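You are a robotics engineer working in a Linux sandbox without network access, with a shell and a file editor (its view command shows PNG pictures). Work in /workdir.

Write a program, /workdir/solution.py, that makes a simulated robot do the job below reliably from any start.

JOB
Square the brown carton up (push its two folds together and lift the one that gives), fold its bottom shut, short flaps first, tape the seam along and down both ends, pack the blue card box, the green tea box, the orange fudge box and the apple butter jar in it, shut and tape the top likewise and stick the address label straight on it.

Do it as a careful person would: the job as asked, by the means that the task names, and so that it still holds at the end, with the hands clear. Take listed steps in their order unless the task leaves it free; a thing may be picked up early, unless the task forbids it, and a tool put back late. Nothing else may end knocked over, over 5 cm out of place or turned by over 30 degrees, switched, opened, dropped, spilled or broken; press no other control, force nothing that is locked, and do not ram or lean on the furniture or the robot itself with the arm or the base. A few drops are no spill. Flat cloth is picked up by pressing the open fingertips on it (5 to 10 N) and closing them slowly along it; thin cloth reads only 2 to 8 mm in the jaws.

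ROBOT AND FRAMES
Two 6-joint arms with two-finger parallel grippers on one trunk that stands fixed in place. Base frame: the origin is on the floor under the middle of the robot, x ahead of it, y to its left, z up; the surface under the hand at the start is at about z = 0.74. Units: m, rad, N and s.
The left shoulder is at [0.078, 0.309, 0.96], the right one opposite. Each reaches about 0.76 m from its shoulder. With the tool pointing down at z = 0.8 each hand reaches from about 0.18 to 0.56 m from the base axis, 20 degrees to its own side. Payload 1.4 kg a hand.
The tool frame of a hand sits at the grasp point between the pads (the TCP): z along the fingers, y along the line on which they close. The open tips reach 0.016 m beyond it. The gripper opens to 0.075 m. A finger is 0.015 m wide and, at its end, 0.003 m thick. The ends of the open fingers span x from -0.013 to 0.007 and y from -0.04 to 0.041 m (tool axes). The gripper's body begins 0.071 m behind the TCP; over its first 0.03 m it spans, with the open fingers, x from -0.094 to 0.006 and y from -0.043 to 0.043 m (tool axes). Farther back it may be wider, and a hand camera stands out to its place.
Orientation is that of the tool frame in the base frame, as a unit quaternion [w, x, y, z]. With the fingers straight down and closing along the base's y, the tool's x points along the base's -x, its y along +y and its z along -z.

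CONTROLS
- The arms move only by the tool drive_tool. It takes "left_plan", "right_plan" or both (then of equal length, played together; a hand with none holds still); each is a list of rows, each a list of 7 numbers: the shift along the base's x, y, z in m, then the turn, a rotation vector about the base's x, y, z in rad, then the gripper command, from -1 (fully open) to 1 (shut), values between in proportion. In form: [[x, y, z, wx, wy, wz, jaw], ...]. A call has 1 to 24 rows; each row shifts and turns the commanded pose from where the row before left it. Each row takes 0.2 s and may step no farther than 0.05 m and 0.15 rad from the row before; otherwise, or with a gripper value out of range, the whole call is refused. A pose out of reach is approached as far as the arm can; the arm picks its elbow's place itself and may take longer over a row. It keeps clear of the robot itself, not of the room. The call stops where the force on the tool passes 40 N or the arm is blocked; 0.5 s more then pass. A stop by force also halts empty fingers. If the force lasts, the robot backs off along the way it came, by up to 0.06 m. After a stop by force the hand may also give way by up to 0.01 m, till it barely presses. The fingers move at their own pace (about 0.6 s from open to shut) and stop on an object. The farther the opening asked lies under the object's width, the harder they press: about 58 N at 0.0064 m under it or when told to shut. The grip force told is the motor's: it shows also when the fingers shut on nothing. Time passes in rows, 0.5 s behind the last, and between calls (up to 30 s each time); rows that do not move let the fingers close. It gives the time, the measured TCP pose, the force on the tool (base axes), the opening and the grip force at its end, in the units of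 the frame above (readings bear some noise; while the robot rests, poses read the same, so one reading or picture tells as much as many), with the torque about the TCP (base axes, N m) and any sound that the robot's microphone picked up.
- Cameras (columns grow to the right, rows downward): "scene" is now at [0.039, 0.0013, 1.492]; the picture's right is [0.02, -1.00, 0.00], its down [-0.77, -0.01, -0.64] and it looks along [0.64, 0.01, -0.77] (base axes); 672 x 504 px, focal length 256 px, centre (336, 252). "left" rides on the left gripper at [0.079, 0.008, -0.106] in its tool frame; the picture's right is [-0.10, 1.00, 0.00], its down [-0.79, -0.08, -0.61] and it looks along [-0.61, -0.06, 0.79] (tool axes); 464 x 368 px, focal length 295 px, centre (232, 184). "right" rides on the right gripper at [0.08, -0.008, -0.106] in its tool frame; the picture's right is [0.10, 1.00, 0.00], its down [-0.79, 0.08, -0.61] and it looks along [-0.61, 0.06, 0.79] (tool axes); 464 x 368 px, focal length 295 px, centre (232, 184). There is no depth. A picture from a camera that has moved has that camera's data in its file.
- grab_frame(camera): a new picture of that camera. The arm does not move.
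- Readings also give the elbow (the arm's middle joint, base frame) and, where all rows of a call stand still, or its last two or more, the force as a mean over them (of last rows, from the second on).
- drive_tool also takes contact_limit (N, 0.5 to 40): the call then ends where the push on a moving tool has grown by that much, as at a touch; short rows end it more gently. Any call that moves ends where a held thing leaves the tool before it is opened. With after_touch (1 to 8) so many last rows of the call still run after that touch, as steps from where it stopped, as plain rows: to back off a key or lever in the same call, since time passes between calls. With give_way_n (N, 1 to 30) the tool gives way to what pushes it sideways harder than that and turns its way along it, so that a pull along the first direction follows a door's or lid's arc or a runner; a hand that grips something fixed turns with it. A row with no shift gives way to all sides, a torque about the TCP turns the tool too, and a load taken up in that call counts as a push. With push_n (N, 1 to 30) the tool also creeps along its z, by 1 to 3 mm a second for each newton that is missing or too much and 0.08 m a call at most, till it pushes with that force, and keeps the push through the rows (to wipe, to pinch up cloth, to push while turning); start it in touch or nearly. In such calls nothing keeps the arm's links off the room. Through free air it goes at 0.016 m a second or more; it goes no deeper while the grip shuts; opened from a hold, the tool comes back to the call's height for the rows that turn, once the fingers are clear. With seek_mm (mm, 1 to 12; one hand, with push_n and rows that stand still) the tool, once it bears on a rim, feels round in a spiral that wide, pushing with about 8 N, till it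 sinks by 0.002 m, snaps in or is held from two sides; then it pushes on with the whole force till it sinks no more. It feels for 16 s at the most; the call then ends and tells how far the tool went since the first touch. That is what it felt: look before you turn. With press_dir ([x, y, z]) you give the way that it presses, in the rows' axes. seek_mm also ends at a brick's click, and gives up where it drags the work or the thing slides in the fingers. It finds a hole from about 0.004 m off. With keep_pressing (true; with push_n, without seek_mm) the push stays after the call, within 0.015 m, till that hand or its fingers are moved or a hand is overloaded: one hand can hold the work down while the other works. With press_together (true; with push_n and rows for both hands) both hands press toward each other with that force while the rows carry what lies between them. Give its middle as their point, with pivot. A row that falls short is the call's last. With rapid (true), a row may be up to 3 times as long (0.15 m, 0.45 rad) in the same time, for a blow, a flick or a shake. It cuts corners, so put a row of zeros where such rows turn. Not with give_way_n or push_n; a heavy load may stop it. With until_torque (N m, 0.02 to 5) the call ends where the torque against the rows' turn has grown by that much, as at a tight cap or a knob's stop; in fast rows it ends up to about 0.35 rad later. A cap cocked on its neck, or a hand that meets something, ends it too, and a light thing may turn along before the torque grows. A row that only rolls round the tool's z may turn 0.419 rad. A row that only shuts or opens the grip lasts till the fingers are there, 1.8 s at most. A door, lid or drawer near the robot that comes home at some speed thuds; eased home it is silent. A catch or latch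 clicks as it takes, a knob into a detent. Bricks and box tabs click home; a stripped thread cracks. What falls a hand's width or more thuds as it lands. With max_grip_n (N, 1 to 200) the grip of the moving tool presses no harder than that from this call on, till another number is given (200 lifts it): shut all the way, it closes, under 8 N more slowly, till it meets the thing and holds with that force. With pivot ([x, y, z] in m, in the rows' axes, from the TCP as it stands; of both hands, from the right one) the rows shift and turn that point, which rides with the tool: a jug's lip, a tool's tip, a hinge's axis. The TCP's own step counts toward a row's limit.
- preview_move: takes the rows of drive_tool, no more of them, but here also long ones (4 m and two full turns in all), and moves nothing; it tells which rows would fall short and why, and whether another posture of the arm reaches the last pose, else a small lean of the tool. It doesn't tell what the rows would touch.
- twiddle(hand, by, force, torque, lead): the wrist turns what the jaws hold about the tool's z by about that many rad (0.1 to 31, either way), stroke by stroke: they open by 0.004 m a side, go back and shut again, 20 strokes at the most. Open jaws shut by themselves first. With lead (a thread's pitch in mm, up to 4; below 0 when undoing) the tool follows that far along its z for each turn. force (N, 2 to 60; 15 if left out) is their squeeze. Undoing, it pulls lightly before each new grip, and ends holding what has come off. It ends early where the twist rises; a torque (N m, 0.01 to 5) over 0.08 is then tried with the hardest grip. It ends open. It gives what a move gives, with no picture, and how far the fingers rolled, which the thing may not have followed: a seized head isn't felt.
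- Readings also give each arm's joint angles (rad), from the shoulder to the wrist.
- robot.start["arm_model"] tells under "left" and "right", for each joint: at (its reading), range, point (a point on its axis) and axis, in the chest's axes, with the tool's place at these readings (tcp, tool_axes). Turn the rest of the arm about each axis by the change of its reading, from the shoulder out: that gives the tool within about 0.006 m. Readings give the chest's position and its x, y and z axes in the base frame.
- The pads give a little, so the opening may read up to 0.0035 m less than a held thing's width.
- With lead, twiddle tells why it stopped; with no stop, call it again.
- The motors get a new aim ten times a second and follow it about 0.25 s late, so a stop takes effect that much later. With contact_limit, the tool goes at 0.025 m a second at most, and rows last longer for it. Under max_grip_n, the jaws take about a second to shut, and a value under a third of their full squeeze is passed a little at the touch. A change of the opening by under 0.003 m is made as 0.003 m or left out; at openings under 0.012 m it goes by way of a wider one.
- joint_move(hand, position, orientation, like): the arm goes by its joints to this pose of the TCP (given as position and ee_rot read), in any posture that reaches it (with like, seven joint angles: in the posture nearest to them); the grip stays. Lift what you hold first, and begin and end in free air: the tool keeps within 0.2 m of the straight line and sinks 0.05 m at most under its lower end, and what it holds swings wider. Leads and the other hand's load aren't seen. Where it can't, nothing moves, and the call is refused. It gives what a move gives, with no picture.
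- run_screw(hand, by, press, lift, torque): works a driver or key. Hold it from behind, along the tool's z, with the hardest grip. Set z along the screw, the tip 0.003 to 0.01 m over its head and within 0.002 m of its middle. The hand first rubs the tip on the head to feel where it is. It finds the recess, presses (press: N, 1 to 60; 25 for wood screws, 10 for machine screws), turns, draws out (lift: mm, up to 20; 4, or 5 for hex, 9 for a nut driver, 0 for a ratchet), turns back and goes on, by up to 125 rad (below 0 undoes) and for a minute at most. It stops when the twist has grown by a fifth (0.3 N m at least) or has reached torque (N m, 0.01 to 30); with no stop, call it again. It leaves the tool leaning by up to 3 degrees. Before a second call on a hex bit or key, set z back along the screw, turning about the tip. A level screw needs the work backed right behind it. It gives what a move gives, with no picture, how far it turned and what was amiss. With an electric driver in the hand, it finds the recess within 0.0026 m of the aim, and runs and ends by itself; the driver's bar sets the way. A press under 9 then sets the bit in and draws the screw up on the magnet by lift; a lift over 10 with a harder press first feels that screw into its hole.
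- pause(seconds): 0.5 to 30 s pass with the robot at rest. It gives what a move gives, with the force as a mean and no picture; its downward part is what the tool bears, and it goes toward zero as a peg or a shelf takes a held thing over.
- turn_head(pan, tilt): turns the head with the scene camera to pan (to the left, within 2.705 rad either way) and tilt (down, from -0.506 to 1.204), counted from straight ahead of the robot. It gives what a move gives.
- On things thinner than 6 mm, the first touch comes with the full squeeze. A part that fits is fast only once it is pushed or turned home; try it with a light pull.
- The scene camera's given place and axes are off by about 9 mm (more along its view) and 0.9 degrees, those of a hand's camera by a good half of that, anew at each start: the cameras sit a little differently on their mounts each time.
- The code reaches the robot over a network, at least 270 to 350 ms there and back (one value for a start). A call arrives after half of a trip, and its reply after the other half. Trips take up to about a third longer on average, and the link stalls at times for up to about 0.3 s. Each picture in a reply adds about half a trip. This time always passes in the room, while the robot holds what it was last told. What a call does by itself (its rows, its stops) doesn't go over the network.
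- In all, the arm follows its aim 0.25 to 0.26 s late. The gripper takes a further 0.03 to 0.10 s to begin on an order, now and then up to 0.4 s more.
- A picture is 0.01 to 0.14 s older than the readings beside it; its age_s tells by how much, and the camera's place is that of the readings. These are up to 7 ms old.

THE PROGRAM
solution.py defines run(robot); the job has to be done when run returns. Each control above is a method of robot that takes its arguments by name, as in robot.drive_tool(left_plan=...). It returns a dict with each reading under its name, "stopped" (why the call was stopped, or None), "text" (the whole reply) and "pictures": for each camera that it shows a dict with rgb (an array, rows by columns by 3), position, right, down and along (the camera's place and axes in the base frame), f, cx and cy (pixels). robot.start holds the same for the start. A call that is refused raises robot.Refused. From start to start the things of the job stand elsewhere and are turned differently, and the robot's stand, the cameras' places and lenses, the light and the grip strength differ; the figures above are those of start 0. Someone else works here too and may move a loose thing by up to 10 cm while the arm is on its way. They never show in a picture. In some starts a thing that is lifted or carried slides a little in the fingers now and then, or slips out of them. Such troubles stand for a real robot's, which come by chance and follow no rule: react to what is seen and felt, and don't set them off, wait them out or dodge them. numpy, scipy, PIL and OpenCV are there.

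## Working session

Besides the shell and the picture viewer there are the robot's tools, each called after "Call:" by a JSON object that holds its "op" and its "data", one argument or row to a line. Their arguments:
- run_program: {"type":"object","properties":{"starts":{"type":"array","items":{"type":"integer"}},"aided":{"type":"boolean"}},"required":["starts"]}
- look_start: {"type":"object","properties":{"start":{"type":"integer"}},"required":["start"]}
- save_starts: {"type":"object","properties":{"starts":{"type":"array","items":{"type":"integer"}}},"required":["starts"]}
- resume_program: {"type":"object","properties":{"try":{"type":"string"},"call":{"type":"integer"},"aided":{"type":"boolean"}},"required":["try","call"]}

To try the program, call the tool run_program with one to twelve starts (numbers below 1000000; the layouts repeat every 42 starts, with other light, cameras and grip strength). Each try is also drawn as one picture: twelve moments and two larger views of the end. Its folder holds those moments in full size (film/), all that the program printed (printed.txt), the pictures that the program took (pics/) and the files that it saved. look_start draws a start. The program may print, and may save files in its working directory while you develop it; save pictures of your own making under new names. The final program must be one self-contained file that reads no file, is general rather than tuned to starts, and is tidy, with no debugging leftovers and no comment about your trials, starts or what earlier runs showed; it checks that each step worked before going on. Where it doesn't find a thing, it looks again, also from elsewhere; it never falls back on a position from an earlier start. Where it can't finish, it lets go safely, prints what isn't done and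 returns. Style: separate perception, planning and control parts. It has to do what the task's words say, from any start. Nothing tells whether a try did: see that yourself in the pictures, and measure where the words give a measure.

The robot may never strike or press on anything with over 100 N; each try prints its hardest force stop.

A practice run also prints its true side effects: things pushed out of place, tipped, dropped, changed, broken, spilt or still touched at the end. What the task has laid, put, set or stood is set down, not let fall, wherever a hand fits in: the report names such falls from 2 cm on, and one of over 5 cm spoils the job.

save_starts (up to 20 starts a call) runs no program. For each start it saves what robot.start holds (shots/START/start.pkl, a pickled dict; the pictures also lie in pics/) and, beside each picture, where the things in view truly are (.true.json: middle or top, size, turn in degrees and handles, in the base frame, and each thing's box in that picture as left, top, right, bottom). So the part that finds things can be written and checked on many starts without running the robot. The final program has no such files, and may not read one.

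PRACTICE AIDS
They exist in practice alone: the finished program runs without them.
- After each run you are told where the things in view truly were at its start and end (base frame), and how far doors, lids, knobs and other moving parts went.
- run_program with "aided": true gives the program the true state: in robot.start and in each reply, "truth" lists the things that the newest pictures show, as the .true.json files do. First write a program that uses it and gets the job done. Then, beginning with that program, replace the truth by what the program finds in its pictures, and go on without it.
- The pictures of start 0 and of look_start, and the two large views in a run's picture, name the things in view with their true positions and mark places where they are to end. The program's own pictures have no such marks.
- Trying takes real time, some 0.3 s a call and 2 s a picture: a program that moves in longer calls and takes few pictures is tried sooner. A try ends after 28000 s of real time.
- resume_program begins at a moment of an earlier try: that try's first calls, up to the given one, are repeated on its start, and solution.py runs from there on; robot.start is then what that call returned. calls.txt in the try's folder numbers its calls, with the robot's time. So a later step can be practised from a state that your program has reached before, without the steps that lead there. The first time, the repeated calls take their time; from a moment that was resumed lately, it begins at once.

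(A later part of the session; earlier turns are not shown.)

```bash
cd /workdir && for s in 42 44 51 52 53 56; do echo "== $s"; awk '/^# fold the/,/^# (lay|stick)/' runs/095_start$s/log.txt | grep -v "~ tape\|c .* tape\|grasp" | awk '/^# fold the top/,/^# tape the top/' | cut -c1-70 | head -8; done; cat t_map.py
```

```text
== 42
# fold the top shut 617 1257s
 C 437 -161 26 up s90 [0 0 0 0]  ~ -5,3,1 
 C 453 -152 30 up s88 [-2 39 1 -2]  ~ -5,0,-0 
 C 452 -153 30 up s88 [-2 94 1 107]  ~ -4,2,-0 
Trying to fold the top shut: the left hand met something.
 C 460 -165 26 up s90 [53 90 0 90]  ~ -23,-2,14 
 c 724 carton MOVED 22,5,-14 
Trying to fold the top shut: moved.
== 44
# fold the top shut 586 1230s
 C 408 -182 25 up s90 [0 0 0 0]  ~ -7,2,1 
 C 422 -171 29 up s88 [-2 38 1 -2]  ~ -5,-2,-1 
 C 419 -164 30 up s88 [-2 100 1 107]  ~ -6,2,-0 
 c 653 carton  6,-2,0 
# tape the top 693 1407s
== 51
# fold the top shut 656 1358s
 C 439 -158 34 up s90 [0 0 0 0]  ~ -6,2,1 
 C 449 -148 36 up s88 [-2 38 1 -1]  ~ -4,-2,0 
 C 447 -145 36 up s88 [-1 99 1 107]  ~ -5,1,0 
Trying to fold the top shut: the left hand met something.
 C 450 -147 36 up s90 [53 90 0 90]  ~ -13,-0,6 
 c 767 carton MOVED 11,3,-6 
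Trying to fold the top shut: moved.
== 52
# fold the top shut 668 1355s
 C 423 -188 26 up s90 [0 0 0 0]  ~ -6,4,0 
 C 436 -170 30 up s88 [-1 38 1 -2]  ~ -5,0,0 
 C 435 -171 29 up s88 [-1 94 0 107]  ~ -6,3,-0 
 c 732 carton  6,-3,0 
Trying to fold the top shut: the left hand met something.
 C 449 -182 28 up s90 [53 90 0 90]  ~ -20,1,9 
 c 783 carton MOVED 19,2,-9 
== 53
# fold the top shut 761 1489s
 C 435 -142 32 up s90 [0 0 0 0]  ~ -7,2,0 
 C 450 -129 36 up s88 [-2 38 1 -1]  ~ -6,-1,-1 
 C 447 -128 36 up s88 [-1 98 1 107]  ~ -7,2,-0 
 c 825 carton  7,-2,0 
Trying to fold the top shut: the left hand met something.
 C 453 -133 33 up s90 [53 90 0 90]  ~ -12,2,3 
 c 878 carton  10,1,-3 
== 56
# fold the top shut 580 1180s
 C 437 -163 24 up s90 [0 0 0 0]  ~ -6,3,-0 
 C 451 -152 29 up s88 [-2 38 1 -2]  ~ -5,-0,0 
 C 452 -154 28 up s88 [-1 93 1 107]  ~ -6,2,0 
 c 646 carton  6,-2,-0 
Trying to fold the top shut: the right hand met something.
 C 455 -154 32 up s90 [0 90 0 66]  ~ -7,2,0 
 C 453 -152 32 up s88 [5 93 1 106]  ~ -5,2,1 
from core import *
import sys,time
np.set_printoptions(precision=3,suppress=True,linewidth=200)
room=Room([],Table(.15,-.2,0).boxes())
def closing(c): return plan_steadying(c,c,room)+(p:=plan_short_flaps(c,room,plan_steadying(c,c,room).paths[2][-1:]))+plan_long_flaps(c,room,p.paths[2])
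S=lambda c,shut:replace(c,standing=True,shear=90,tail_shut=shut)
SH=dict(near=90,far=90,left=90,right=90)
def either(f): return cheapest([(0,a) for a in ARMS],f)[1]
F={'steady1':lambda c:plan_steadying(S(c,False),S(c,False),room),'steady2':lambda c:plan_steadying(S(c,True),S(c,True),room),'sq':lambda c:plan_squaring(c,room),
 'raise1':lambda c:plan_raising(replace(c,shear=90),Carton(.435,-.11,34),room),
 'raise1to':lambda c:plan_raising(Carton(.443,-.15,2,shear=90),c,room),
 'raise3':lambda c:plan_raising(replace(c,shear=90,tail_shut=True),Carton(.435,-.15,28),room),
 'close1':lambda c:closing(S(c,False)),'close2':lambda c:closing(S(c,True)),
 'tape1':lambda c:plan_taping(S(c,False),GUN_GRASP,room),'tape2':lambda c:plan_taping(S(c,True),GUN_GRASP,room),
 'pack':lambda c:sum((plan_packing(replace(g,x=c.x-.08,y=c.y+.24,yaw=120),S(c,True),room) for g in GOODS),Plan()),'label':lambda c:plan_labelling(Feeder(.6,.14,0),replace(S(c,True),**SH),room),
 'gun':lambda c:plan_gun_lift(Gun(c.x+.1,c.y-.4,c.yaw),room),
 'tumble':lambda c:plan_tumble(replace(S(c,False),**SH),Carton(.43,-.11,10),room),
 'tumbleto':lambda c:plan_tumble(replace(S(Carton(.40,-.13,30),False),**SH),c,room)}
def show(name,yaws,xs=np.arange(.33,.52,.03),ys=np.arange(-.04,-.26,-.03)):
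    t=time.time(); print(name,'yaws',yaws,'y',ys)
    for x in xs:
        row=[]
        for yaw in yaws:
            for y in ys:
                try: row.append('%3.0f'%F[name](Carton(x,y,yaw)).cost)
                except Setback as e: e=str(e); row.append(' '+('l' if 'left' in e else 'r' if 'right' in e else 't')+('#' if 'room' in e else '.'))
            row.append(' |')
        print('%.2f'%x,''.join(row))
    print('%.2f s each'%((time.time()-t)/len(xs)/len(ys)/len(yaws)))
if __name__=='__main__':
    for a in sys.argv[1:]:
        n,y=a.split(':'); show(n,eval(y+','))
```

```bash
cd /workdir && OMP_NUM_THREADS=1 timeout 280 python t_map.py tape2:28,34,40,46 close2:28,34,40,46 > /tmp/m1.txt & cd /workdir && OMP_NUM_THREADS=1 timeout 280 python t_map.py pack:28,34,40,46 label:28,34,40,46 tumble:34,40,46,52 > /tmp/m2.txt; wait; cat /tmp/m1.txt /tmp/m2.txt
```

```text
tape2 yaws (28, 34, 40, 46) y [-0.04 -0.07 -0.1  -0.13 -0.16 -0.19 -0.22 -0.25]
0.33  r# r# r# r# r# r# r# r# | r# r# r# r# r# r# r# 15 | r# r# r# r# r# r# 15 16 | r# r# r# r# r# r# r# r. |
0.36  r# r# r# r# 13 12 12 13 | r# r# r# r# r# r# 14 15 | r# r# r# r# r# r# 15 17 | r# r# r# r# r# 15 17 r. |
0.39  13 l# 10  8  7  6  6  6 | 14 13 10 10  9  8  8  9 | r# 13 13 10  9 10 11 12 | r# r# 13 11 10 11 13 r. |
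0.42  l# l# l#  5  4  4  4  4 | l# 10  6  5  4  3  3  4 |  9  8  7  6  4  4  4  6 |  9  9  8  6  5  5  7 r. |
0.45  l# l# l#  6  5  4  4  5 | l# l#  4  4  3  3  4  4 |  5  4  3  3  3  3  3  5 |  5  4  4  3  3  3  5 11 |
0.48  l# l# l# l# l# l# l# l# | l# l#  4  4  4  4  4  5 |  3  3  3  3  3  3  3  4 |  3  3  3  3  3  3  4  6 |
0.51  l# l# l# l# l# l# l# l# | l# l# l#  5  4  5 l# l# |  4  4  4  4  4  4  4  5 |  3  3  3  3  3  3  3  5 |
0.04 s each
close2 yaws (28, 34, 40, 46) y [-0.04 -0.07 -0.1  -0.13 -0.16 -0.19 -0.22 -0.25]
0.33  r# r# r# r# r# r. r. r. | r# r# r# r# r. r. r. r. | r# r# r# r# r. r. r. r. | l# l# l# l# l# l# l# l# |
0.36  r# r# r# r# r# r# r. r. | r# r# r# r# r# r. r. r. | r# r# r# r# r. r. r. r. | r# r# r# r. r. r. r. r. |
0.39  r# r# r# r# r# r# r# r. | r# r# r# r# r# r# r. r. | r# r# r# r# r# r. r. r. | r# r# r# r# r. r. r. r. |
0.42   9 10 10 12 12 15 17 20 |  9  9 10 13 16 17 21 r. |  8  8 10 15 18 21 23 r# |  8  9 11 16 17 22 r. r. |
0.45   5  6  6  6  7  8  9 12 |  5  6  6  6  8  9 12 13 |  6  6  6  8 11 11 16 18 |  7  8  9 11 12 16 20 r. |
0.48   6  6  5  6  6  7  8 11 |  7  7  7  6  7 11 11 13 |  7  7  8  9 12 12 17 19 |  9  9 12 12 14 17 21 r. |
0.51   7  7  7  7  7  8  9 14 |  8  8  7  8  8 12 12 14 | 13 11 10 11 13 13 17 21 | r. r. r. 16 18 22 r. r. |
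0.08 s each
pack yaws (28, 34, 40, 46) y [-0.04 -0.07 -0.1  -0.13 -0.16 -0.19 -0.22 -0.25]
0.33  r. r. r# r# r# 11  7  4 | r. r. r# r# r# 11  7  4 | r. r. r# r# r# 11  7  4 | r. r. r# r# r# 11  7  4 |
0.36  r. r. r.  2  1  1  1  1 | r. r. r.  2  1  1  1  1 | r. r. r.  2  1  1  1  1 | r. r. r.  5  3  3  3  1 |
0.39  r. r. 13  4  1  1  1  1 | r. r. 14  4  1  1  1  1 | r. r. 14  5  2  2  1  1 | r. r. 15  7  4  3  2  1 |
0.42  r. r. 12  7  3  2  2  2 | r. r. 12  7  3  2  2  2 | r. r. 13  8  4  3  2  2 | r. r. 14  9  6  4  3  3 |
0.45  r. r. r. r.  7  5  5  4 | r. r. r. r. r.  6  5  5 | r. r. r. r. r.  7  6  6 | r. r. r. r. r. r.  7  7 |
0.48  r. r. r. r. r. r. r. r. | r. r. r. r. r. r. r. r. | r. r. r. r. r. r. r. r. | r. r. r. r. r. r. r. r. |
0.51  r. r. r. r. r. r. r. r. | r. r. r. r. r. r. r. r. | r. r. r. r. r. r. r. r. | r. r. r. r. r. r. r. r. |
0.01 s each
label yaws (28, 34, 40, 46) y [-0.04 -0.07 -0.1  -0.13 -0.16 -0.19 -0.22 -0.25]
0.33   5  4  4  3  3  3  3  3 |  5  5  4  4  4  3  3  3 |  5  5  5  4  4  4  4  4 |  7  7  6  5  5  5  5  5 |
0.36   6  5  4  3  3  3  3  3 |  7  5  4  3  3  3  3  3 |  6  5  3  3  3  3  3  3 |  5  5  4  4  4  4  4  4 |
0.39   7  5  4  3  3  3  3  3 |  7  4  4  3  3  3  3  3 |  7  4  4  3  3  3  3  3 |  7  4  3  3  3  3  3  3 |
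0.42   5  5  4  3  3  3  3  3 |  6  4  4  3  3  3  3  3 |  7  4  4  3  3  3  3  3 |  7  4  4  3  3  3  3  3 |
0.45   5  5  3  3  3  3  3  3 |  5  4  3  3  3  3  3  3 |  5  4  4  3  3  3  3  3 |  5  4  4  3  3  3  3  3 |
0.48   5  4  3  3  3  3  3  3 |  5  4  3  3  3  3  3  3 |  4  4  3  3  3  3  3  3 |  4  4  3  3  3  3  3  3 |
0.51   5  3  3  3  3  3  3  3 |  4  3  3  3  3  3  3  3 |  4  3  3  3  3  3  3  3 |  4  3  3  3  3  3  3  3 |
0.03 s each
tumble yaws (34, 40, 46, 52) y [-0.04 -0.07 -0.1  -0.13 -0.16 -0.19 -0.22 -0.25]
0.33   5  5  5  5  5  8 14 r. |  5  5  5  5  6 10 r. r. |  5  6  6  7 10 r. r. r. |  8  9 l. l. l. l. l. l. |
0.36   5  5  5  5  6 r# r# r. |  5  5  5  5  8 r# r. r. |  5  5  5  6 13 r. r. r. |  6  7  8 11 r. r. r. l# |
0.39   5  5  5  5  7 r# r# r. |  5  5  5  5 10 r# r. r. |  5  5  5  6 r# r. r. r. |  5  6  6 13 r. r. r. r. |
0.42   5  5  5  5  9 r# r# r. |  5  5  5  6 r# r# r. r. |  5  5  5  7 r# r. r. r. |  5  5  6 r. r. r. r. r. |
0.45   5  5  5  5 11 r# r# r. |  5  5  5  7 r# r# r. r. |  5  5  5  9 r# r. r. r. |  5  6  6 r. r. r. r. r. |
0.48   5  5  5  5 r# r# r# r. |  5  5  5  8 r# r# r. r. |  5  5  6 11 r. r. r. r. |  6  6  8 r. r. r. r. r. |
0.51   5  5  5  5  9 r# r# r. |  5  5  5  7 11 r# r. r. |  5  6  6  9 r. r. r. r. |  6  7 r. r. r. r. r. r. |
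0.02 s each
```

```bash
cd /workdir && cat e_leaf.py; cat t_places.py; python - <<'E'
import pickle,sys
sys.path.insert(0,'/workdir')
from core import *
import core
L=pickle.load(open('/workdir/layouts.pkl','rb'))
print(type(L), type(L[0]) if not isinstance(L,dict) else list(L)[:3])
E
```

```text
def run(robot):
    job=Job(robot); d=job.driver; job.park(); v=job.eye.view(); table=find_table(v); leaf=find_leaflet(v,table); print(table,leaf)
    room=Room([table.frame.box((0,-.7,0),(.7,.7,.03)),*leaf.boxes()],[])
    board=leaf.frame.child(NIL,Ry(leaf.LEAN))
    path=Path(RIGHT,board.at(0,0,.06)+np.outer((-.06,-.02),(1,0,0)),tilted(35))
    d.travel(path,room); d.follow(path); d.settle(RIGHT)
    for k in range(16):
        d.follow(path[-1:].shifted(V(.004*(k+1),0,0)))
        print(k,(leaf.frame.local(d.where(RIGHT))*1e3).round(),(d.error(RIGHT)*1e3).round(),d.reading['right_force'],d.heard)
        if d.error(RIGHT)[0]>.022: break
    d.relax(RIGHT); d.follow(path[:1]); d.travel(posture(RIGHT,Arm.PARKED),room)
    v=job.eye.view(); print(find_leaflet(v,table))
from core import *
import pickle,time,sys
LAY=pickle.load(open('layouts.pkl','rb'))
def scene(n):
    tb,lf,fd,gun,ct,*G=LAY[n]; ct=Carton(*ct); tb=Table(*tb)
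    lf=Leaflet(*lf) if lf else Leaflet(tb.x+.42,tb.y-.02,0)
    gun=Gun(*gun) if gun else Gun(max(tb.x+.36,ct.x+.14),ct.y-.43,0)
    return Scene(tb,lf,None,Feeder(*fd),gun,ct,{g.name:replace(g,x=x,y=y,yaw=w) for g,(x,y,w) in zip(GOODS,G)})
import core,collections
_cheapest=core.cheapest
def cheapest(options,planner,compare=10):
    C=collections.Counter()
    def p(o):
        try: return planner(o)
        except Setback as e: C[str(e)[:60]]+=1; raise
    try: return _cheapest(options,p,compare)
    except Setback:
        if len(options)>2: raise Setback(str(dict(C)))
        raise
core.cheapest=cheapest
f=lambda t:'%2.0f %3.0f %3.0f'%(t.x*100,t.y*100,t.yaw)
if __name__=='__main__':
  for n in map(int,sys.argv[1:]) if sys.argv[1:] else range(42):
    S=scene(n); t=time.time(); out='%2d '%n
    try:
        P=choose_places(S); out+=' | '.join(f(c) for c in(P.flat,P.upturned,P.lying,P.upright))+(' stay' if P.flat is S.carton else '     ')
        g,pl=plan_gun_parking(S,P); out+=' gun '+('home      ' if g is S.gun else f(g)); S.gun=g; out+=' clear '
        for g in sorted(S.goods.values(),key=lambda g:-g.y):
            if in_the_way(g,P.needed): S.goods[g.name],pl=plan_clearing(g,S,P.needed); out+=g.name[0]+pl.paths[0].arm.name[0].upper()
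        S.carton=P.upright; out+=' pack '
        for name in STOWAGE:
            g=S.goods[name]
            try: plan_packing(g,S.carton,S.room(g,S.carton)); out+=name[0]
            except Setback:
                try: plan_passing(g,S)
                except Setback:
                    for o in list(S.goods.values()):
                        if o is not g and in_the_way(o,STAGE): S.goods[o.name],_=plan_clearing(o,S,STAGE); out+='(%s)'%o.name[0]
                    plan_passing(g,S)
                out+=name[0].upper()
            del S.goods[name]
    except Setback as e:
        import traceback; out+=' !! %s %s'%(e,[fr.name for fr in traceback.extract_tb(e.__traceback__)][1:3])
    print(out,'%.0fs'%(time.time()-t),flush=True)
<class 'dict'> [0, 1, 2]
```

```bash
cd /workdir && cat > t_gun.py <<'E'
import dv,sys
from core import *
ims=[]
for run,st,k in (('095',47,0),('095',47,1),('095',47,2),('095',46,1),('095',54,0),('095',57,1)):
  for _,L in dv.logs(run,st):
    E=[e for e in L if e['camera']=='scene' and 'state' in e and e['note'].startswith(('make room','tape the'))]
    e=[E[0],[x for x in E if x['note'].startswith('tape')][0],E[-1]][k]; v,S=dv.view_of(e); g=true_thing(e['T'],S.gun) or S.gun
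    u,w=np.int32(v.project(g.frame.place(Gun.CENTRE))); sl=np.s_[max(w-50,0):w+50,min(u-40,592):min(u-40,592)+80]
    big=lambda a:cv2.resize(np.uint8(a[sl]),(240,300),interpolation=cv2.INTER_CUBIC)
    s=v.tint.sum(-1)
    ims.append(np.vstack([big(e['pic']['rgb']),big(np.dstack([v.red()*255,v.brown()*255,ramp(s,.5,.8)*255]))]))
cv2.imwrite('v/a.png',np.hstack(ims)[...,::-1])
E
OMP_NUM_THREADS=1 python t_gun.py
```

```text
(no output)
```

View /workdir/v/a.png

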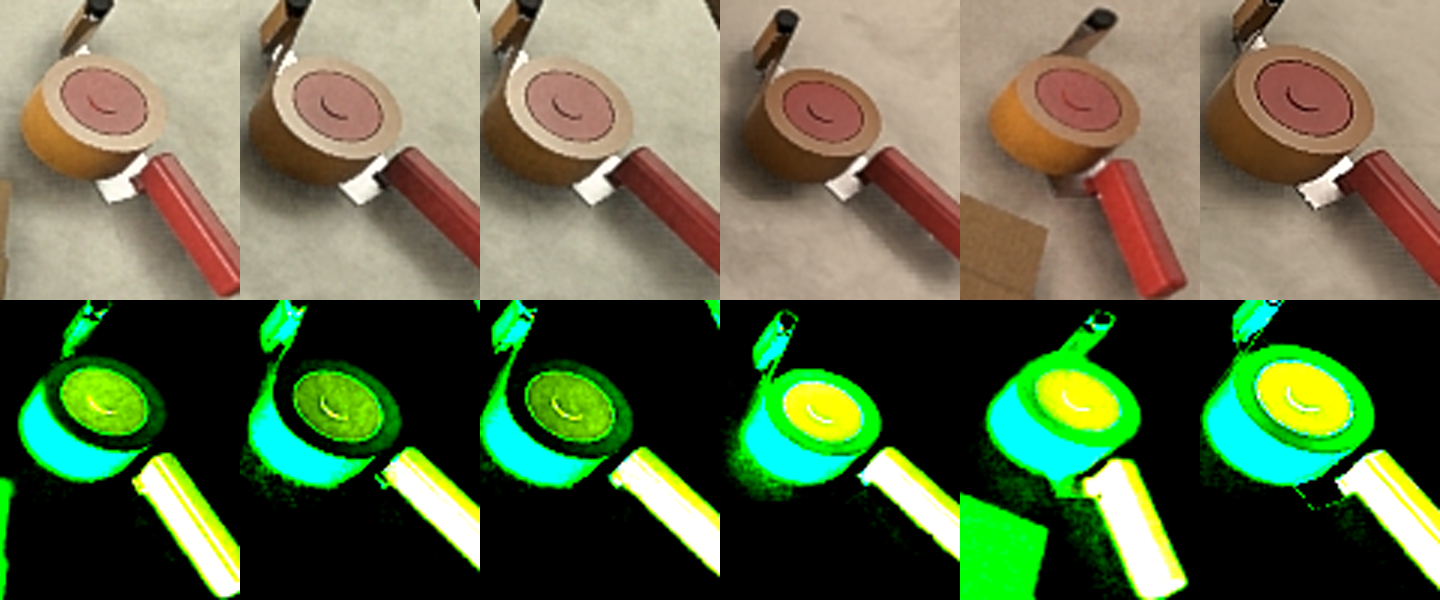

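```bash
cd /workdir && ls t_*.py | tr '\n' ' '; cat > t_gun2.py <<'E'
import dv,sys,pickle,json,glob
from core import *
import core
def test(v,table,truth,tag,prev=None):
    out=[]
    for lo,hi in ((.15,.45),(.08,.26),(.05,.22)):
        View.red=lambda self:ramp(self.tint[..., 0] - np.abs(self.tint[..., 1]), lo, hi)
        g=find_thing(v,Gun(0,0,0),lambda p:table.inset(p)>0)
        if g: q=Fit(v,2*likeness(v,g)-1,[g]).quality(g)
        out.append((g,q) if g else None)
    ref=truth or (out[1] and out[1][0]); 
    if not ref: print(tag,'none'); return
    m=v.mask([ref.frame.place(Gun.ROLL+disc(.028,.056))])&~v.hidden
    hub=np.median((v.tint[...,0]-np.abs(v.tint[...,1]))[m]) if m.sum() else 9
    bad=any(o is None or o[0].apart(ref)>.014 or o[1][0]-2*o[1][1]<.5 for o in out)
    if bad or hub<.33: print(tag,'T' if truth else ' ','hub %.2f'%hub,*[diff(o[0],ref)+' q%.2f'%(o[1][0]-2*o[1][1]) if o else 'none' for o in out],sep=' | ')
    R.append([[o[0].x-ref.x,o[0].y-ref.y,wrapped(o[0].yaw-ref.yaw,180)/1000] if o else [np.nan]*3 for o in out]) if truth else 0
R=[]
for run in sys.argv[1:]:
  for st,L in dv.logs(run):
    E=[e for e in L if e['camera']=='scene' and 'state' in e and e['note'].startswith(('make room','tape the'))]
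    for e in E[:1]+[x for x in E if x['note'].startswith('tape')][:1]:
        v,S=dv.view_of(e); test(v,S.table,true_thing(e['T'],S.gun),'%s %d %d'%(run,st,e['n']))
print(np.nanmean(R,0)*1000,np.nanstd(R,0)*1000,len(R))
E
OMP_NUM_THREADS=1 timeout 550 python t_gun2.py 095 093
```

```text
t_a.py t_amb.py t_arc.py t_arm.py t_arms.py t_b.py t_c.py t_cal.py t_cal2.py t_cal3.py t_cal4.py t_cal5.py t_cal6.py t_cam.py t_conf.py t_conf2.py t_cov.py t_down.py t_err.py t_fit.py t_fold.py t_fold2.py t_fold3.py t_gun.py t_held.py t_lay.py t_map.py t_meet.py t_pair.py t_per.py t_pin.py t_places.py t_pnp.py t_self.py t_self3.py t_self4.py t_snd.py t_sq.py t_stow.py t_tape.py t_tip.py t_tmp.py 095 42 309 |   | hub 0.36 | -1,-7,-3 q0.33 | 0,0,0 q0.46 | -0,5,2 q0.48
095 44 54 |   | hub 0.31 | -2,-9,-2 q0.57 | 0,0,0 q0.79 | 2,2,0 q0.82
095 44 292 |   | hub 0.31 | 0,-11,-3 q0.49 | 0,0,0 q0.75 | 1,-6,-2 q0.79
095 47 96 |   | hub 0.30 | -1,-6,-2 q0.40 | 0,0,0 q0.73 | -1,-4,-1 q0.79
095 47 332 |   | hub 0.27 | none | 0,0,0 q0.68 | 2,-1,-0 q0.72
095 50 55 |   | hub 0.36 | -4,-5,-2 q0.44 | 0,0,0 q0.62 | 1,3,1 q0.64
095 51 54 | T | hub 0.30 | none | 8,7,1 q0.38 | 9,13,3 q0.40
095 51 327 | T | hub 0.34 | 4,5,-1 q0.24 | 5,9,0 q0.38 | 5,11,1 q0.40
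095 53 51 | T | hub 0.38 | 5,8,0 q0.32 | 6,17,4 q0.38 | 6,18,4 q0.39
095 53 472 |   | hub 0.38 | -1,-1,-0 q0.32 | 0,0,0 q0.39 | -0,1,0 q0.40
095 54 411 |   | hub 0.57 | -0,-8,-3 q0.30 | 0,0,0 q0.36 | 0,-2,-1 q0.36
095 56 299 |   | hub 0.39 | -1,4,1 q0.38 | 0,0,0 q0.51 | 1,0,0 q0.54
095 57 323 |   | hub 0.46 | -1,-11,-4 q0.45 | 0,0,0 q0.53 | 1,-4,-2 q0.56
093 43 58 | T | hub 0.29 | none | 7,15,3 q0.46 | 7,12,2 q0.49
093 43 280 |   | hub 0.31 | -1,-10,-3 q0.22 | 0,0,0 q0.49 | -1,8,3 q0.51
093 44 56 |   | hub 0.31 | -4,-7,-2 q0.59 | 0,0,0 q0.80 | -0,-1,-0 q0.82
093 47 53 |   | hub 0.29 | -1,-1,0 q0.40 | 0,0,0 q0.76 | -0,0,0 q0.79
093 49 53 |   | hub 0.33 | 1,5,2 q0.55 | 0,0,0 q0.73 | 0,0,0 q0.76
093 50 58 |   | hub 0.36 | 2,8,3 q0.45 | 0,0,0 q0.62 | 0,1,0 q0.65
093 51 54 | T | hub 0.31 | none | 8,13,3 q0.38 | 8,10,2 q0.41
093 53 52 | T | hub 0.38 | 4,14,2 q0.32 | 6,13,2 q0.39 | 6,13,2 q0.40
093 53 277 |   | hub 0.33 | -0,15,6 q0.30 | 0,0,0 q0.37 | 1,5,2 q0.39
093 56 52 |   | hub 0.44 | -2,-3,-1 q0.50 | 0,0,0 q0.64 | -1,1,0 q0.66
[[ 4.4  9.2  0.4]
 [ 6.7 12.3  2.3]
 [ 6.9 12.7  2.4]] [[0.2 3.5 1.4]
 [1.2 3.4 1.3]
 [1.5 2.5 1.1]] 6
```

```bash
cd /workdir && cat > t_gun.py <<'E'
import dv,sys
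from core import *
ims=[]
View.red=lambda self:ramp(self.tint[..., 0] - np.abs(self.tint[..., 1]), .08, .26)
for run,st,k in (('095',51,0),('095',53,0),('093',43,0),('095',47,1),('095',54,1)):
  for _,L in dv.logs(run,st):
    E=[e for e in L if e['camera']=='scene' and 'state' in e and e['note'].startswith(('make room','tape the'))]
    e=(E[:1]+[x for x in E if x['note'].startswith('tape')])[k]; v,S=dv.view_of(e); t=true_thing(e['T'],S.gun)
    g=find_thing(v,Gun(0,0,0),lambda p:S.table.inset(p)>0)
    u,w=np.int32(v.project(g.frame.place(Gun.CENTRE))); w=min(w,430); u=min(u-35,582); sl=np.s_[3*(w-50):3*(w+70),3*u:3*(u+90)]
    a=dv.overlay(v,e['pic']['rgb'],[(g,(0,255,0)),(t,(0,255,255))],z=3)[sl]
    b=dv.overlay(v,np.uint8(np.dstack([likeness(v,g)*255]*3)),[(g,(0,255,0))],z=3)[sl]
    ims.append(np.vstack([a,b]))
cv2.imwrite('v/a.png',np.hstack(ims)[...,::-1])
E
OMP_NUM_THREADS=1 python t_gun.py
```

```text
(no output)
```

View /workdir/v/a.png

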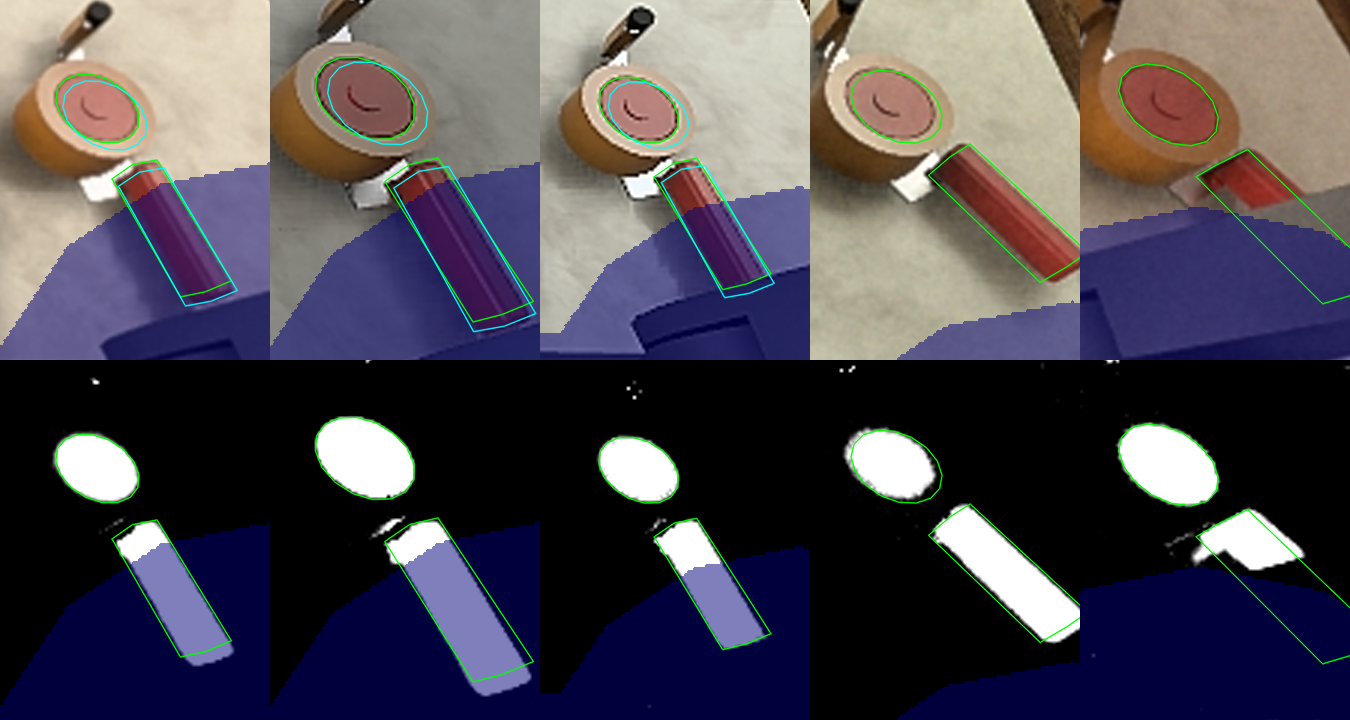

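```bash
cd /workdir && cp -r src src_095 && cat > /tmp/e1.py <<'E'
import sys; sys.path.insert(0,'/workdir')
from ed import *
# ---- A: gun
sub('40',"np.abs(self.tint[..., 1]), 0.15, 0.45)","np.abs(self.tint[..., 1]), 0.08, 0.26)")
sub('40',"""        self.hidden |= cv2.morphologyEx(canvas, cv2.MORPH_CLOSE, np.ones((7, 7))) > 0
""","""        red = cv2.morphologyEx(np.uint8(self.red() > 0.5), cv2.MORPH_OPEN, np.ones((5, 5)))
        self.hidden |= cv2.morphologyEx(canvas, cv2.MORPH_CLOSE, np.ones((7, 7))) > red
""")
sub('40','"""Mark what the given balls cover as not seen."""','"""Mark what the given balls of the robot cover as not seen. Nothing on the robot is red."""')
sub('40',"""                return replace(guess, **dict(zip(names, start + offset * sizes)))
""","""                thing = replace(guess, **dict(zip(names, start + offset * sizes)))
                return thing.recentred(guess.yaw) if isinstance(thing, Gun) else thing
""")
sub('30','''    def handle(self):
        return self.frame.box((-0.294''','''    def recentred(self, yaw):
        """The gun as if it had turned from the given yaw about its middle, not about the roller."""
        x, y, _ = (Rz(yaw) - Rz(self.yaw)) @ self.CENTRE
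        return replace(self, x=self.x + x, y=self.y + y)

    def handle(self):
        return self.frame.box((-0.294''')
sub('40','''def is_taped(view, carton):''','''def is_shut(view, carton):
    """Whether the far flap is down: else the dark inside shows beyond the near one."""
    near, far = (view.light[view.mask([carton.rim.box((x - 0.03, -0.1, 0), (x + 0.03, 0.1, 0)).corners()]) & ~view.hidden]
                 for x in (-0.04, 0.04))
    return min(len(near), len(far)) > 20 and np.percentile(far, 20) > 0.6 * np.median(near)


def is_taped(view, carton):''')
# ---- B: flaps
between('60',"    moment = (0.12 + 0.1 * np.radians(angles))","    return hinge + along",'''    moment = (0.28 + 0.05 * np.radians(angles) if short else 0.41) * ramp(angles - rest, -4, 14 + 0.45 * rest)
    if rest < 45:
        push = force * moment / lever * (0.1 * ramp(angles, 90, 60) * blade - back)     # lest the tip slide to the hinge
    else:
        push = force * moment / lever * -UP / np.maximum(sind(angles), 0.7)             # nothing may be holding the carton
''')
sub('60',"flap_keys(FAR, carton.far, angle, 0.057, 0.06, clear, force)","flap_keys(FAR, carton.far, angle, np.interp(angle, (45, 90), (0.055, 0.057)), 0.06, clear, force)")
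between('70',"    def bear(self","    def swing_bias",'''    def bear(self, path, guard=0.025, keep=0.6):
        """Push a stiff crease along a path, and wait where it lags. The other hand takes up the push.

        Of what had to be added to the push at one key, only a share is kept for the next.
        """
        arm, holder = path.arm, other(path.arm)
        course = self.key[arm] + path
        course = course.divided(course.steps(0.012))
        self.felt(holder)
        held = self.key[holder].shifted(-self.error(holder) * (1, 1, 0))
        share = 0.8 * (length(held.pushes[0]) > 1 or self.gap(holder) < 0.01)
        for key in (course[i:i + 1] for i in range(len(course))):
            self.swing_bias(arm, key.pushes[0])
            self.bias[arm] = keep * self.bias[arm]
            for _ in range(4):
                back = share * (key.pushes + self.bias[arm]) * (1, 1, 0)
                self.command([key, replace(held, pushes=held.pushes - back)])
                self.bracing, self.key[holder], lag = holder, held, length(self.error(arm))
                self.correct(arm)
                self.correct(holder, pressing=True)
                self.give[holder] = NIL
                if lag < 0.009:
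                    break
            if lag > guard:
                raise Setback(f'the {arm.name} hand met something')

''')
sub('80',"driver.bear(arc.shifted(ahead + slid * across), guard=0.035)","driver.bear(arc.shifted(ahead + slid * across), guard=0.035, keep=1)")
E
python /tmp/e1.py && grep -n "let_go\|def relax" src/*.py | head
```

```text
src/70_control.py:186:    def relax(self, *arms):
src/80_job.py:57:        for action in (self.let_go, self.back_off, self.put_down, self.park):
src/80_job.py:64:    def let_go(self, arm):
src/80_job.py:351:        let_go = self.steady(place) if scene.carton.left < 45 else None
src/80_job.py:360:        if let_go:
src/80_job.py:362:            driver.follow(let_go, step=0.008)
```

```bash
cd /workdir && cat > /tmp/e2.py <<'E'
import sys; sys.path.insert(0,'/workdir')
from ed import *
sub('70',"or self.gap(holder) < 0.01)","or 0.001 < self.gap(holder) < 0.01)")
# ---- C: squaring
between('60',"    lean, left, y = choices((30, 26, 22, 18)","    lean, roll = choices((0, -8, 8, 16)",'''    lean, left, y, eased = choices((30, 26), (-20, -30, -40, -48), (-0.02, 0.005, 0.025), (0, 8))

    def pin(ahead, heights, pushes=NIL, upright=0):
        """Once it pins the ledge, the hand leans back out of the way of the flaps."""
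        turn = Rx(left) @ tilted(lean - eased * upright, 0, -90)
        return room, Path(LEFT, vectors(lead + np.array(ahead), y, heights), turn, 0, pushes).within(flat.frame)
    plan = choose((30 - lean) / 2.5 + eased / 10 + ((left + 20) / 40) ** 2 + 15 * (y + 0.02),
                  pin(-0.015, V(0.06, 0.006, 0), downward([0, 0, 12]), 1),
                  pin([-0.015, NUDGE + 0.004], 0.006, upright=V(1, 0)),
                  pin([NUDGE + 0.004], 0.003, downward(12)),
                  pin([0.012, -0.005, -0.008, -0.02], V(0.007, 0.03, 0.12, 0.19), upright=V(0, 1, 1, 1)))

''')
sub('60','''def plan_drag(flat''','''def plan_leaflet_push(leaflet, distance, room):
    """The right fingertips push the board back by its middle, low down."""
    target = replace(leaflet, x=leaflet.x + distance)
    lean, = choices((35, 50, 65))
    spot = leaflet.frame.child(NIL, Ry(leaflet.LEAN)).at(0, 0, 0.06)
    path = Path(RIGHT, spot + vectors(V(-0.03, -0.015, distance, distance - 0.03), 0, V(0.04, 0, 0, 0.03)), tilted(lean))
    return (choose(lean / 30, (room.touching(*leaflet.boxes()), path[:, :2]), (room.touching(*target.boxes()), path[:, 2:]))
            + sweep(room, target.points()))


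def plan_drag(flat''')
# ---- E
sub('60',"    gun = plan.paths[4][-1:] + plan.paths[5][:1] + plan.paths[7][1:2]\n","    gun = plan.paths[4][-1:] + plan.paths[5][:1]\n")
sub('60',"room.beside(gun.divided([4, 3]), plan.paths[8])","room.beside(gun.divided([4]), *plan.paths[6:])")
sub('65',"""    upright, top = cheapest(around(replace(work, tail_shut=True), xs, ys, (22, 28, 34, 40), (0.08, 0.08, 20)), at_top, 25)""",
"""    upright, top = cheapest(around(replace(work, yaw=38, tail_shut=True), xs, ys, (34, 38, 42), (0.08, 0.08, 10)), at_top, 25)""")
sub('65',"xs, ys, (22, 28, 34, 40), (0.08, 0.08, 20)), at_bottom","xs, ys, (28, 32, 36), (0.08, 0.08, 20)), at_bottom")
between('60','''    """The left hand presses down the long flaps, which have sprung back."""''',"GUN_GRASP =",'''    """The left hand presses down the long flaps, which may have sprung back."""
    askew, left_by = choices((0, -15, 15, -30), (-48, -40, -56))
    path = Path(LEFT, vectors(-0.002, 0.06, V(0.085, 0.05, 0.002, 0.002)), Rz(askew) @ tilted(0, left_by, -90), HOLD_GAP,
                downward([0, 0, 0, 17])).within(carton.rim)
    return choose((askew / 20) ** 2 + ((left_by + 48) / 12) ** 2, (room.touching(*carton.boxes()[:4]), path))


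''')
# ---- eye
sub('75',"""        leaflet = self.find('leaflet', lambda view: find_leaflet(view, table), view)
        scene = self.scene = Scene(table, leaflet, brown_print(view, leaflet))
""","""        scene = self.scene = Scene(table, *self.leaflet(table, view))
""")
sub('75',"leaflet = self.find('leaflet', lambda view: find_leaflet(view, table), empty)","leaflet = self.leaflet(table, empty)[0]")
sub('75','''    def thing(self, thing, view=None):''','''    def leaflet(self, table, view=None):
        """The leaflet, and the points on it that look like card."""
        leaflet = self.find('leaflet', lambda view: find_leaflet(view, table), view or self.view())
        return leaflet, brown_print(self.latest, leaflet)

    def thing(self, thing, view=None):''')
# ---- job
sub('80',"""    GOODS_GRIP, LABEL_GRIP = 12, 20
""","""    GOODS_GRIP, LABEL_GRIP = 12, 20
    HALF_FOLDED = 25                    # the angle guessed for a flap that has got away from the finger
    ROOMY, MOST_PUSH = 0.64, 0.036      # how far off the leaflet should stand, and how far it may be pushed
""")
sub('80',"""        self.scene = self.places = self.gun_home = None
""","""        self.scene = self.first_scene = self.places = None
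        self.wall_taped = False                 # the right wall, where the strip begins, can't be seen
""")
sub('80',"        self.places, self.gun_home = choose_places(self.scene), self.scene.gun\n","        self.first_scene = replace(self.scene)\n")
sub('80',"plan_gun_return(self.scene.gun, self.gun_home,","plan_gun_return(self.scene.gun, self.first_scene.gun,")
sub('80','''    def make_room(self):
''','''    def push_leaflet(self):
        """Push the leaflet back a little if it leaves the carton no room to open."""
        driver, scene = self.driver, self.scene
        distance = min(self.ROOMY, self.first_scene.leaflet.x + self.MOST_PUSH) - scene.leaflet.x
        if distance < 0.01:
            return
        try:
            meet, push = plan_leaflet_push(scene.leaflet, distance, self.room(scene.leaflet))
        except Setback:
            return
        self.go(meet)
        driver.follow(meet)
        driver.settle(RIGHT)
        scene.leaflet = replace(scene.leaflet, x=scene.leaflet.x + distance)
        driver.follow(push[:1], step=0.005, every=3, steer=[RIGHT], guard=0.03)
        driver.relax(RIGHT)
        driver.follow(push[1:])
        self.park()
        scene.leaflet, scene.brown_print = self.eye.leaflet(scene.table)

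    def make_room(self):
        if not self.places:
            self.push_leaflet()
            self.places = choose_places(self.scene)
''')
sub('80','''    def fold_short_flaps(self, place):''','''    def bend(self, name, path):
        """Push a flap over; if that fails, it is left part way."""
        self.sprung[name] = self.HALF_FOLDED
        self.driver.bear(path)

    def fold_short_flaps(self, place):''')
sub('80',"driver.bear(left_fold)","self.bend('left', left_fold)")
sub('80',"driver.bear(right_fold)","self.bend('right', right_fold)")
sub('80',"driver.bear(near_fold)","self.bend('near', near_fold)")
sub('80',"driver.bear(far_fold)","self.bend('far', far_fold)")
sub('80',"left_hold, right_in, right_fold, bend, right_out","left_hold, right_in, right_fold, overbend, right_out")
sub('80',"driver.follow(bend, step=0.014","driver.follow(overbend, step=0.014")
between('80',"    def fold(self, place):","        scene.gun = gun\n        take, lift = plan_gun_lift",'''    def fold(self, place):
        carton, self.wall_taped = self.scene.carton, False
        carton = self.look(*[replace(carton, **{name: angle}) for name in SHUT for angle in (0, self.HALF_FOLDED, 50)
                             if getattr(carton, name) == self.HALF_FOLDED])
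        if carton.near < 45:
            self.fold_short_flaps(place)
        self.fold_long_flaps()
        self.check_shut()

    def check_shut(self):
        self.park(RIGHT)
        if not is_shut(self.eye.view(), self.scene.carton):
            self.sprung['far'] = self.HALF_FOLDED
            raise Setback('the far flap is not down')

    def hold_flaps(self, carton):
        """Press the folded flaps down again."""
        driver = self.driver
        hold, = plan_holding(carton, self.room(carton))
        self.go(hold)
        self.eye.confirm(carton)
        driver.follow(hold[:2], step=0.012)
        driver.settle(LEFT)
        driver.follow(hold[2:], step=0.005)
        self.folded(near=53, far=53)
        driver.follow(hold[[-1] * 2], every=1, press=[LEFT])
        self.check_shut()

    def is_sealed(self):
        carton = self.look(self.scene.carton, replace(self.scene.carton, **SHUT))
        return self.wall_taped and is_taped(self.eye.latest, replace(carton, **SHUT))

    def tape(self):
        driver, scene = self.driver, self.scene
        if not self.sprung:
            self.park_gun()
            if scene.carton.far < 45:
                self.fold(scene.carton)
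            elif self.is_sealed():
                return
            else:
                self.hold_flaps(scene.carton)
        view = self.eye.latest
        carton, gun = self.eye.carton([scene.carton], view), self.eye.thing(scene.gun, view)
''')
sub('80',"""        self.look()
        if not is_taped(self.eye.latest, scene.carton):
            raise Setback('the tape does not cover the seam')""","""        if not self.is_sealed():
            raise Setback('the tape has not stuck all the way')""")
sub('80',"        begun = 'rip' in driver.heard\n","        self.wall_taped |= 'rip' in driver.heard\n")
sub('80',"        whole = 'snap' not in driver.heard\n","")
sub('80',"""        if not (begun and whole):
            raise Setback('the tape has not stuck all the way')
""","")
E
python /tmp/e2.py && python build.py e_job.py ORACLE=False TRIES=4 && OMP_NUM_THREADS=1 timeout 550 python t_gun2.py 095 093 | cut -d'|' -f1,2,3,5 | tail -30
```

```text
095 44 54 |   | hub 0.31 | 0,0,0 q0.79 
095 44 292 |   | hub 0.31 | 0,0,0 q0.72 
095 47 96 |   | hub 0.30 | 0,0,0 q0.73 
095 47 332 |   | hub 0.27 | 0,0,0 q0.67 
095 49 52 |   | hub 0.33 | 0,0,0 q0.77 
095 51 54 | T | hub 0.30 | 7,8,1 q0.75 
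095 54 411 |   | hub 0.57 | 0,0,0 q0.35 
093 43 58 | T | hub 0.29 | 6,11,2 q0.80 
093 43 280 |   | hub 0.30 | 0,0,0 q0.77 
093 44 56 |   | hub 0.31 | 0,0,0 q0.80 
093 47 53 |   | hub 0.29 | 0,0,0 q0.74 
093 49 53 |   | hub 0.33 | 0,0,0 q0.76 
093 51 54 | T | hub 0.31 | 6,8,2 q0.75 
[[3.3 6.5 0.3]
 [5.  9.9 1.6]
 [4.8 9.9 1.6]] [[0.8 5.2 1.5]
 [1.3 1.5 0.3]
 [1.2 1.3 0.2]] 6
```

```bash
cd /workdir && cat > /tmp/e3.py <<'E'
import sys; sys.path.insert(0,'/workdir')
from ed import *
sub('80',"        view = self.eye.latest\n        carton, gun","        view = self.eye.view()\n        carton, gun")
between('80',"    def is_sealed(self):","    def tape(self):",'''    def is_sealed(self):
        scene = self.scene
        shut = replace(self.look(scene.carton, replace(scene.carton, **SHUT)), **SHUT)
        if self.wall_taped and is_taped(self.eye.latest, shut):
            scene.carton = shut
        return scene.carton is shut

''')
sub('t_places.py',"        P=choose_places(S);","""        d=min(.64-S.leaflet.x,.036)
        if d>=.01:
            try: plan_leaflet_push(S.leaflet,d,S.room(S.leaflet)); S.leaflet=replace(S.leaflet,x=S.leaflet.x+d); out+='P'
            except Setback as e: out+='[%s]'%e
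        out+=' L%3.0f,%3.0f '%(S.leaflet.x*1000,(S.table.x+.65-S.leaflet.x)*1000)
        P=choose_places(S); z=plan_squaring(P.flat,S.room(S.carton,S.gun,*S.goods.values())); out+='c%.0f '%z.cost;""")
E
python /tmp/e3.py && python build.py e_job.py ORACLE=False TRIES=4 && (OMP_NUM_THREADS=1 timeout 570 python t_places.py $(seq 0 2 41) > /tmp/p0.txt & OMP_NUM_THREADS=1 timeout 570 python t_places.py $(seq 1 2 41) > /tmp/p1.txt; wait; sort -n /tmp/p0.txt /tmp/p1.txt)
```

```text
 0  L746,215 c1 49 -22  -7 | 45 -15  36 | 48 -13  10 | 45 -17  34 stay gun 60 -64  20 clear bL pack BGOA 38s
 1 P L640,204 c2 46 -17   0 | 44 -13  36 | 47 -13  10 | 44 -13  34      gun 55 -61  20 clear aL pack BGOA 55s
 2  L638,263 c3 47 -14  -7 | 44 -13  36 | 47 -13  10 | 44 -13  34 stay gun 58 -58  20 clear  pack BGOA 50s
 3  L680,197 c5 46 -19   0 | 44 -13  36 | 47 -13  10 | 44 -13  34      gun 60 -64  20 clear gLbL pack BGOA 58s
 4  L685,227 c5 45 -15   5 | 44 -13  36 | 47 -13  10 | 44 -15  38      gun 58 -58  20 clear aL pack bGOA 47s
 5  L764,178 c2 46 -17   0 | 44 -13  36 | 47 -13  10 | 44 -13  34      gun 63 -53  30 clear  pack BGOA 40s
 6 P L638,203  !! {'there is no room to move the thing': 1443, 'the left hand has no room for the move': 72, 'the right hand has no room for the move': 26, "the place is too near the table's edge": 28} ['choose_places', 'cheapest'] 58s
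 7  L642,242 c2 46 -17   0 | 44 -13  36 | 47 -13  10 | 44 -13  34      gun 58 -58  20 clear aL pack BGOA 53s
 8 P L640,229 c5 45 -17   0 | 44 -13  36 | 47 -13  10 | 44 -17  38      gun 58 -64  20 clear bLaLgL pack bGOA 58s
 9 P L640,210 c2 46 -17   0 | 44 -13  36 | 47 -13  10 | 44 -13  34      gun 55 -61  20 clear aR pack BGOA 55s
10  L727,194 c7 47 -27   0 | 44 -13  36 | 45 -13  10 | 44 -13  34 stay !! {'the right hand has no reach for the move': 96, 'there is no place for the tape gun': 642, "the place is too near the table's edge": 187} ['plan_gun_parking', 'cheapest'] 47s
11 P L640,190 c2 46 -17   0 | 44 -13  36 | 47 -13  10 | 44 -13  34      gun 55 -61  20 clear aL pack bGOA 55s
12  L669,234 c3 46 -17   5 | 44 -13  36 | 47 -13  10 | 44 -15  38      gun 50 -66  30 clear gLaLbR pack BGOA 52s
13  L635,270 c9 41 -29  -6 | 44 -13  36 | 47 -13  10 | 44 -15  38 stay !! {'the right hand has no reach for the move': 93, 'there is no place for the tape gun': 678, "the place is too near the table's edge": 154} ['plan_gun_parking', 'cheapest'] 56s
14 P L640,234 c8 44 -19   5 | 44 -13  36 | 47 -13  20 | 44 -17  38      gun 55 -66  20 clear  pack bGOA 61s
15  L730,191 c4 45 -17  -5 | 44 -13  36 | 47 -13  10 | 44 -17  38      gun 60 -61  20 clear bLaR pack BGOa 45s
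16  L722,194 c3 45 -15   5 | 44 -13  36 | 47 -13  10 | 44 -13  34      gun 63 -61  20 clear  pack bGOA 45s
17 P L568,256 c9 40 -17  -5 | 42 -11  36 | 47 -13  10 | 42 -13  34      gun 55 -64  20 clear  pack BGOA 51s
18  L755,215 c2 49 -19   0 | 45 -15  36 | 48 -15  10 | 45 -17  34      !! {'the right hand has no reach for the move': 85, 'there is no place for the tape gun': 501, "the place is too near the table's edge": 339} ['plan_gun_parking', 'cheapest'] 33s
19  L677,191 c2 45 -17   3 | 44 -13  36 | 47 -13  10 | 44 -13  34 stay gun 58 -64  20 clear aL pack BGOA 56s
20  L761,169 c2 46 -17   0 | 44 -13  36 | 47 -13  10 | 44 -17  38      gun 60 -61  20 clear bLaR pack BGOA 43s
```

```bash
cd /workdir && (OMP_NUM_THREADS=1 nohup timeout 1500 python t_places.py $(seq 21 41) > /tmp/p2.txt 2>&1 &) ; OMP_NUM_THREADS=1 timeout 200 python - <<'E'
from t_places import *
S=scene(6); print(S.table,S.leaflet,S.feeder,S.carton,S.gun,sep='\n')
c=S.carton; P=c.points()
for d in (0,.02,.036):
    lf=replace(S.leaflet,x=S.leaflet.x+d)
    print(d,'leaf',min(b.distance(P).min() for b in lf.boxes()),'feeder',min(b.distance(P).min() for b in S.feeder.boxes()))
E
```

```text
Table(x=np.float64(0.1913385597208228), y=np.float64(-0.3007079180725608), yaw=np.float64(-0.3151104908951153))
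Leaflet(x=np.float64(0.6019595982869391), y=np.float64(-0.25248774505839017), yaw=np.float64(-10.324241069827767))
Feeder(x=np.float64(0.49200000000000005), y=np.float64(0.014), yaw=0.0)
Carton(x=np.float64(0.4205620630933707), y=np.float64(-0.2672627895432029), yaw=-8.0, standing=False, shear=2.0, near=0.0, right=0.0, far=0.0, left=0.0, tail_shut=False)
Gun(x=np.float64(0.5711587366139781), y=np.float64(-0.6470389157150765), yaw=np.float64(9.163614404559747))
0 leaf 0.03601825598787417 feeder 0.1125325019092521
0.02 leaf 0.05542790537783904 feeder 0.1125325019092521
0.036 leaf 0.07107448641459864 feeder 0.1125325019092521
```

```bash
cd /workdir && cat > t_sqmap.py <<'E'
from t_places import *
n=int(sys.argv[1]); S=scene(n); d=min(.64-S.leaflet.x,.036); d=float(sys.argv[2]) if sys.argv[2:] else d
if d>.01: S.leaflet=replace(S.leaflet,x=S.leaflet.x+d)
room=S.room(S.carton,S.gun,*S.goods.values()); ys=np.arange(-.15,-.34,-.02); print(ys.round(2))
for x in np.arange(.395,.48,.01):
    row=[]
    for yaw in(-15,-10,-5,0):
        for y in ys:
            c=replace(S.carton,x=x,y=y,yaw=yaw)
            try:
                st='e'; resting(S.table,c.frame.at(V(-0.146,-0.111),V(0,-0.29),0),.012)
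                st='f'; sweep(room,c.points()); st='s'; p=plan_squaring(c,room)
                st='u'; p+=plan_raising(replace(c,x=x+.012,shear=90),Carton(*map(float,sys.argv[3].split(',')),standing=True,shear=90) if sys.argv[3:] else Carton(.44,-.17,32,standing=True,shear=90),room)
                st='d'; p+=plan_drag(S.carton,c,room); row.append('%3.0f'%p.cost)
            except Setback as e: e=str(e); row.append(' '+st+('L' if 'left' in e else 'R' if 'right' in e else 't'))
        row.append(' |')
    print('%.3f'%x,''.join(row))
E
OMP_NUM_THREADS=1 timeout 300 python t_sqmap.py 6; cat /tmp/p2.txt
```

```text
[-0.1 -0.2 -0.2 -0.2 -0.2 -0.2 -0.3 -0.3 -0.3 -0.3]
0.395  ft sR sR sR ut ut ut ut ut ut | sR sR st st ut ut ut ut sL sL | ft sL sL sL sL sL sL sL sL sL | ft sL sL sL sL sL sL sL sL sL |
0.405  ft sR sR st ut ut ut ut ut ut | ft st st st ut ut ut ut ut ut | ft st st st ut ut ut sL sL sL | ft st st st sL sL sL sL sL sL |
0.415  ft sR sR st ut ut ut ut ut ut | ft st st st ut ut ut ut ut ut | ft st st st ut ut ut ut ut ut | ft st st st ut ut sL sL sL sL |
0.425  ft sR sR st ut ut ut ut ut ut | ft st st st ut ut ut ut ut ut | ft st st st ut ut ut ut ut ut | ft st st st ut ut ut ut ut uL |
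0.435  ft st st st ut ut ut ut ut ut | ft st st st ut ut ut ut ut ut | ft st st st ut ut ut ut ut ut | ft st st st ut ut ut ut ut ut |
0.445  ft st st st ut ut ut ut ut ut | ft st st st ut ut ut ut ut ut | ft st st st ut ut ut ut ut ut | ft st st st ut ut ut ut ut ut |
0.455  ft st st st ut ut ut ut ut ut | ft st st st ut ut ut ut ut ut | ft st st st ut ut ut ut ut ut | ft st st st ut ut ut ut ut ut |
0.465  ft st st st st ut ut ut ut ut | ft st st st ut ut ut ut ut ut | ft st st st ut ut ut ut ut ut | ft st st st st st st st st st |
0.475  ft st st st st ut ut st st st | ft st st st ut ut ut ut ut ut | ft st st st ut ut ut st st ft | ft ft ft ft ft ft ft ft ft ft |
```

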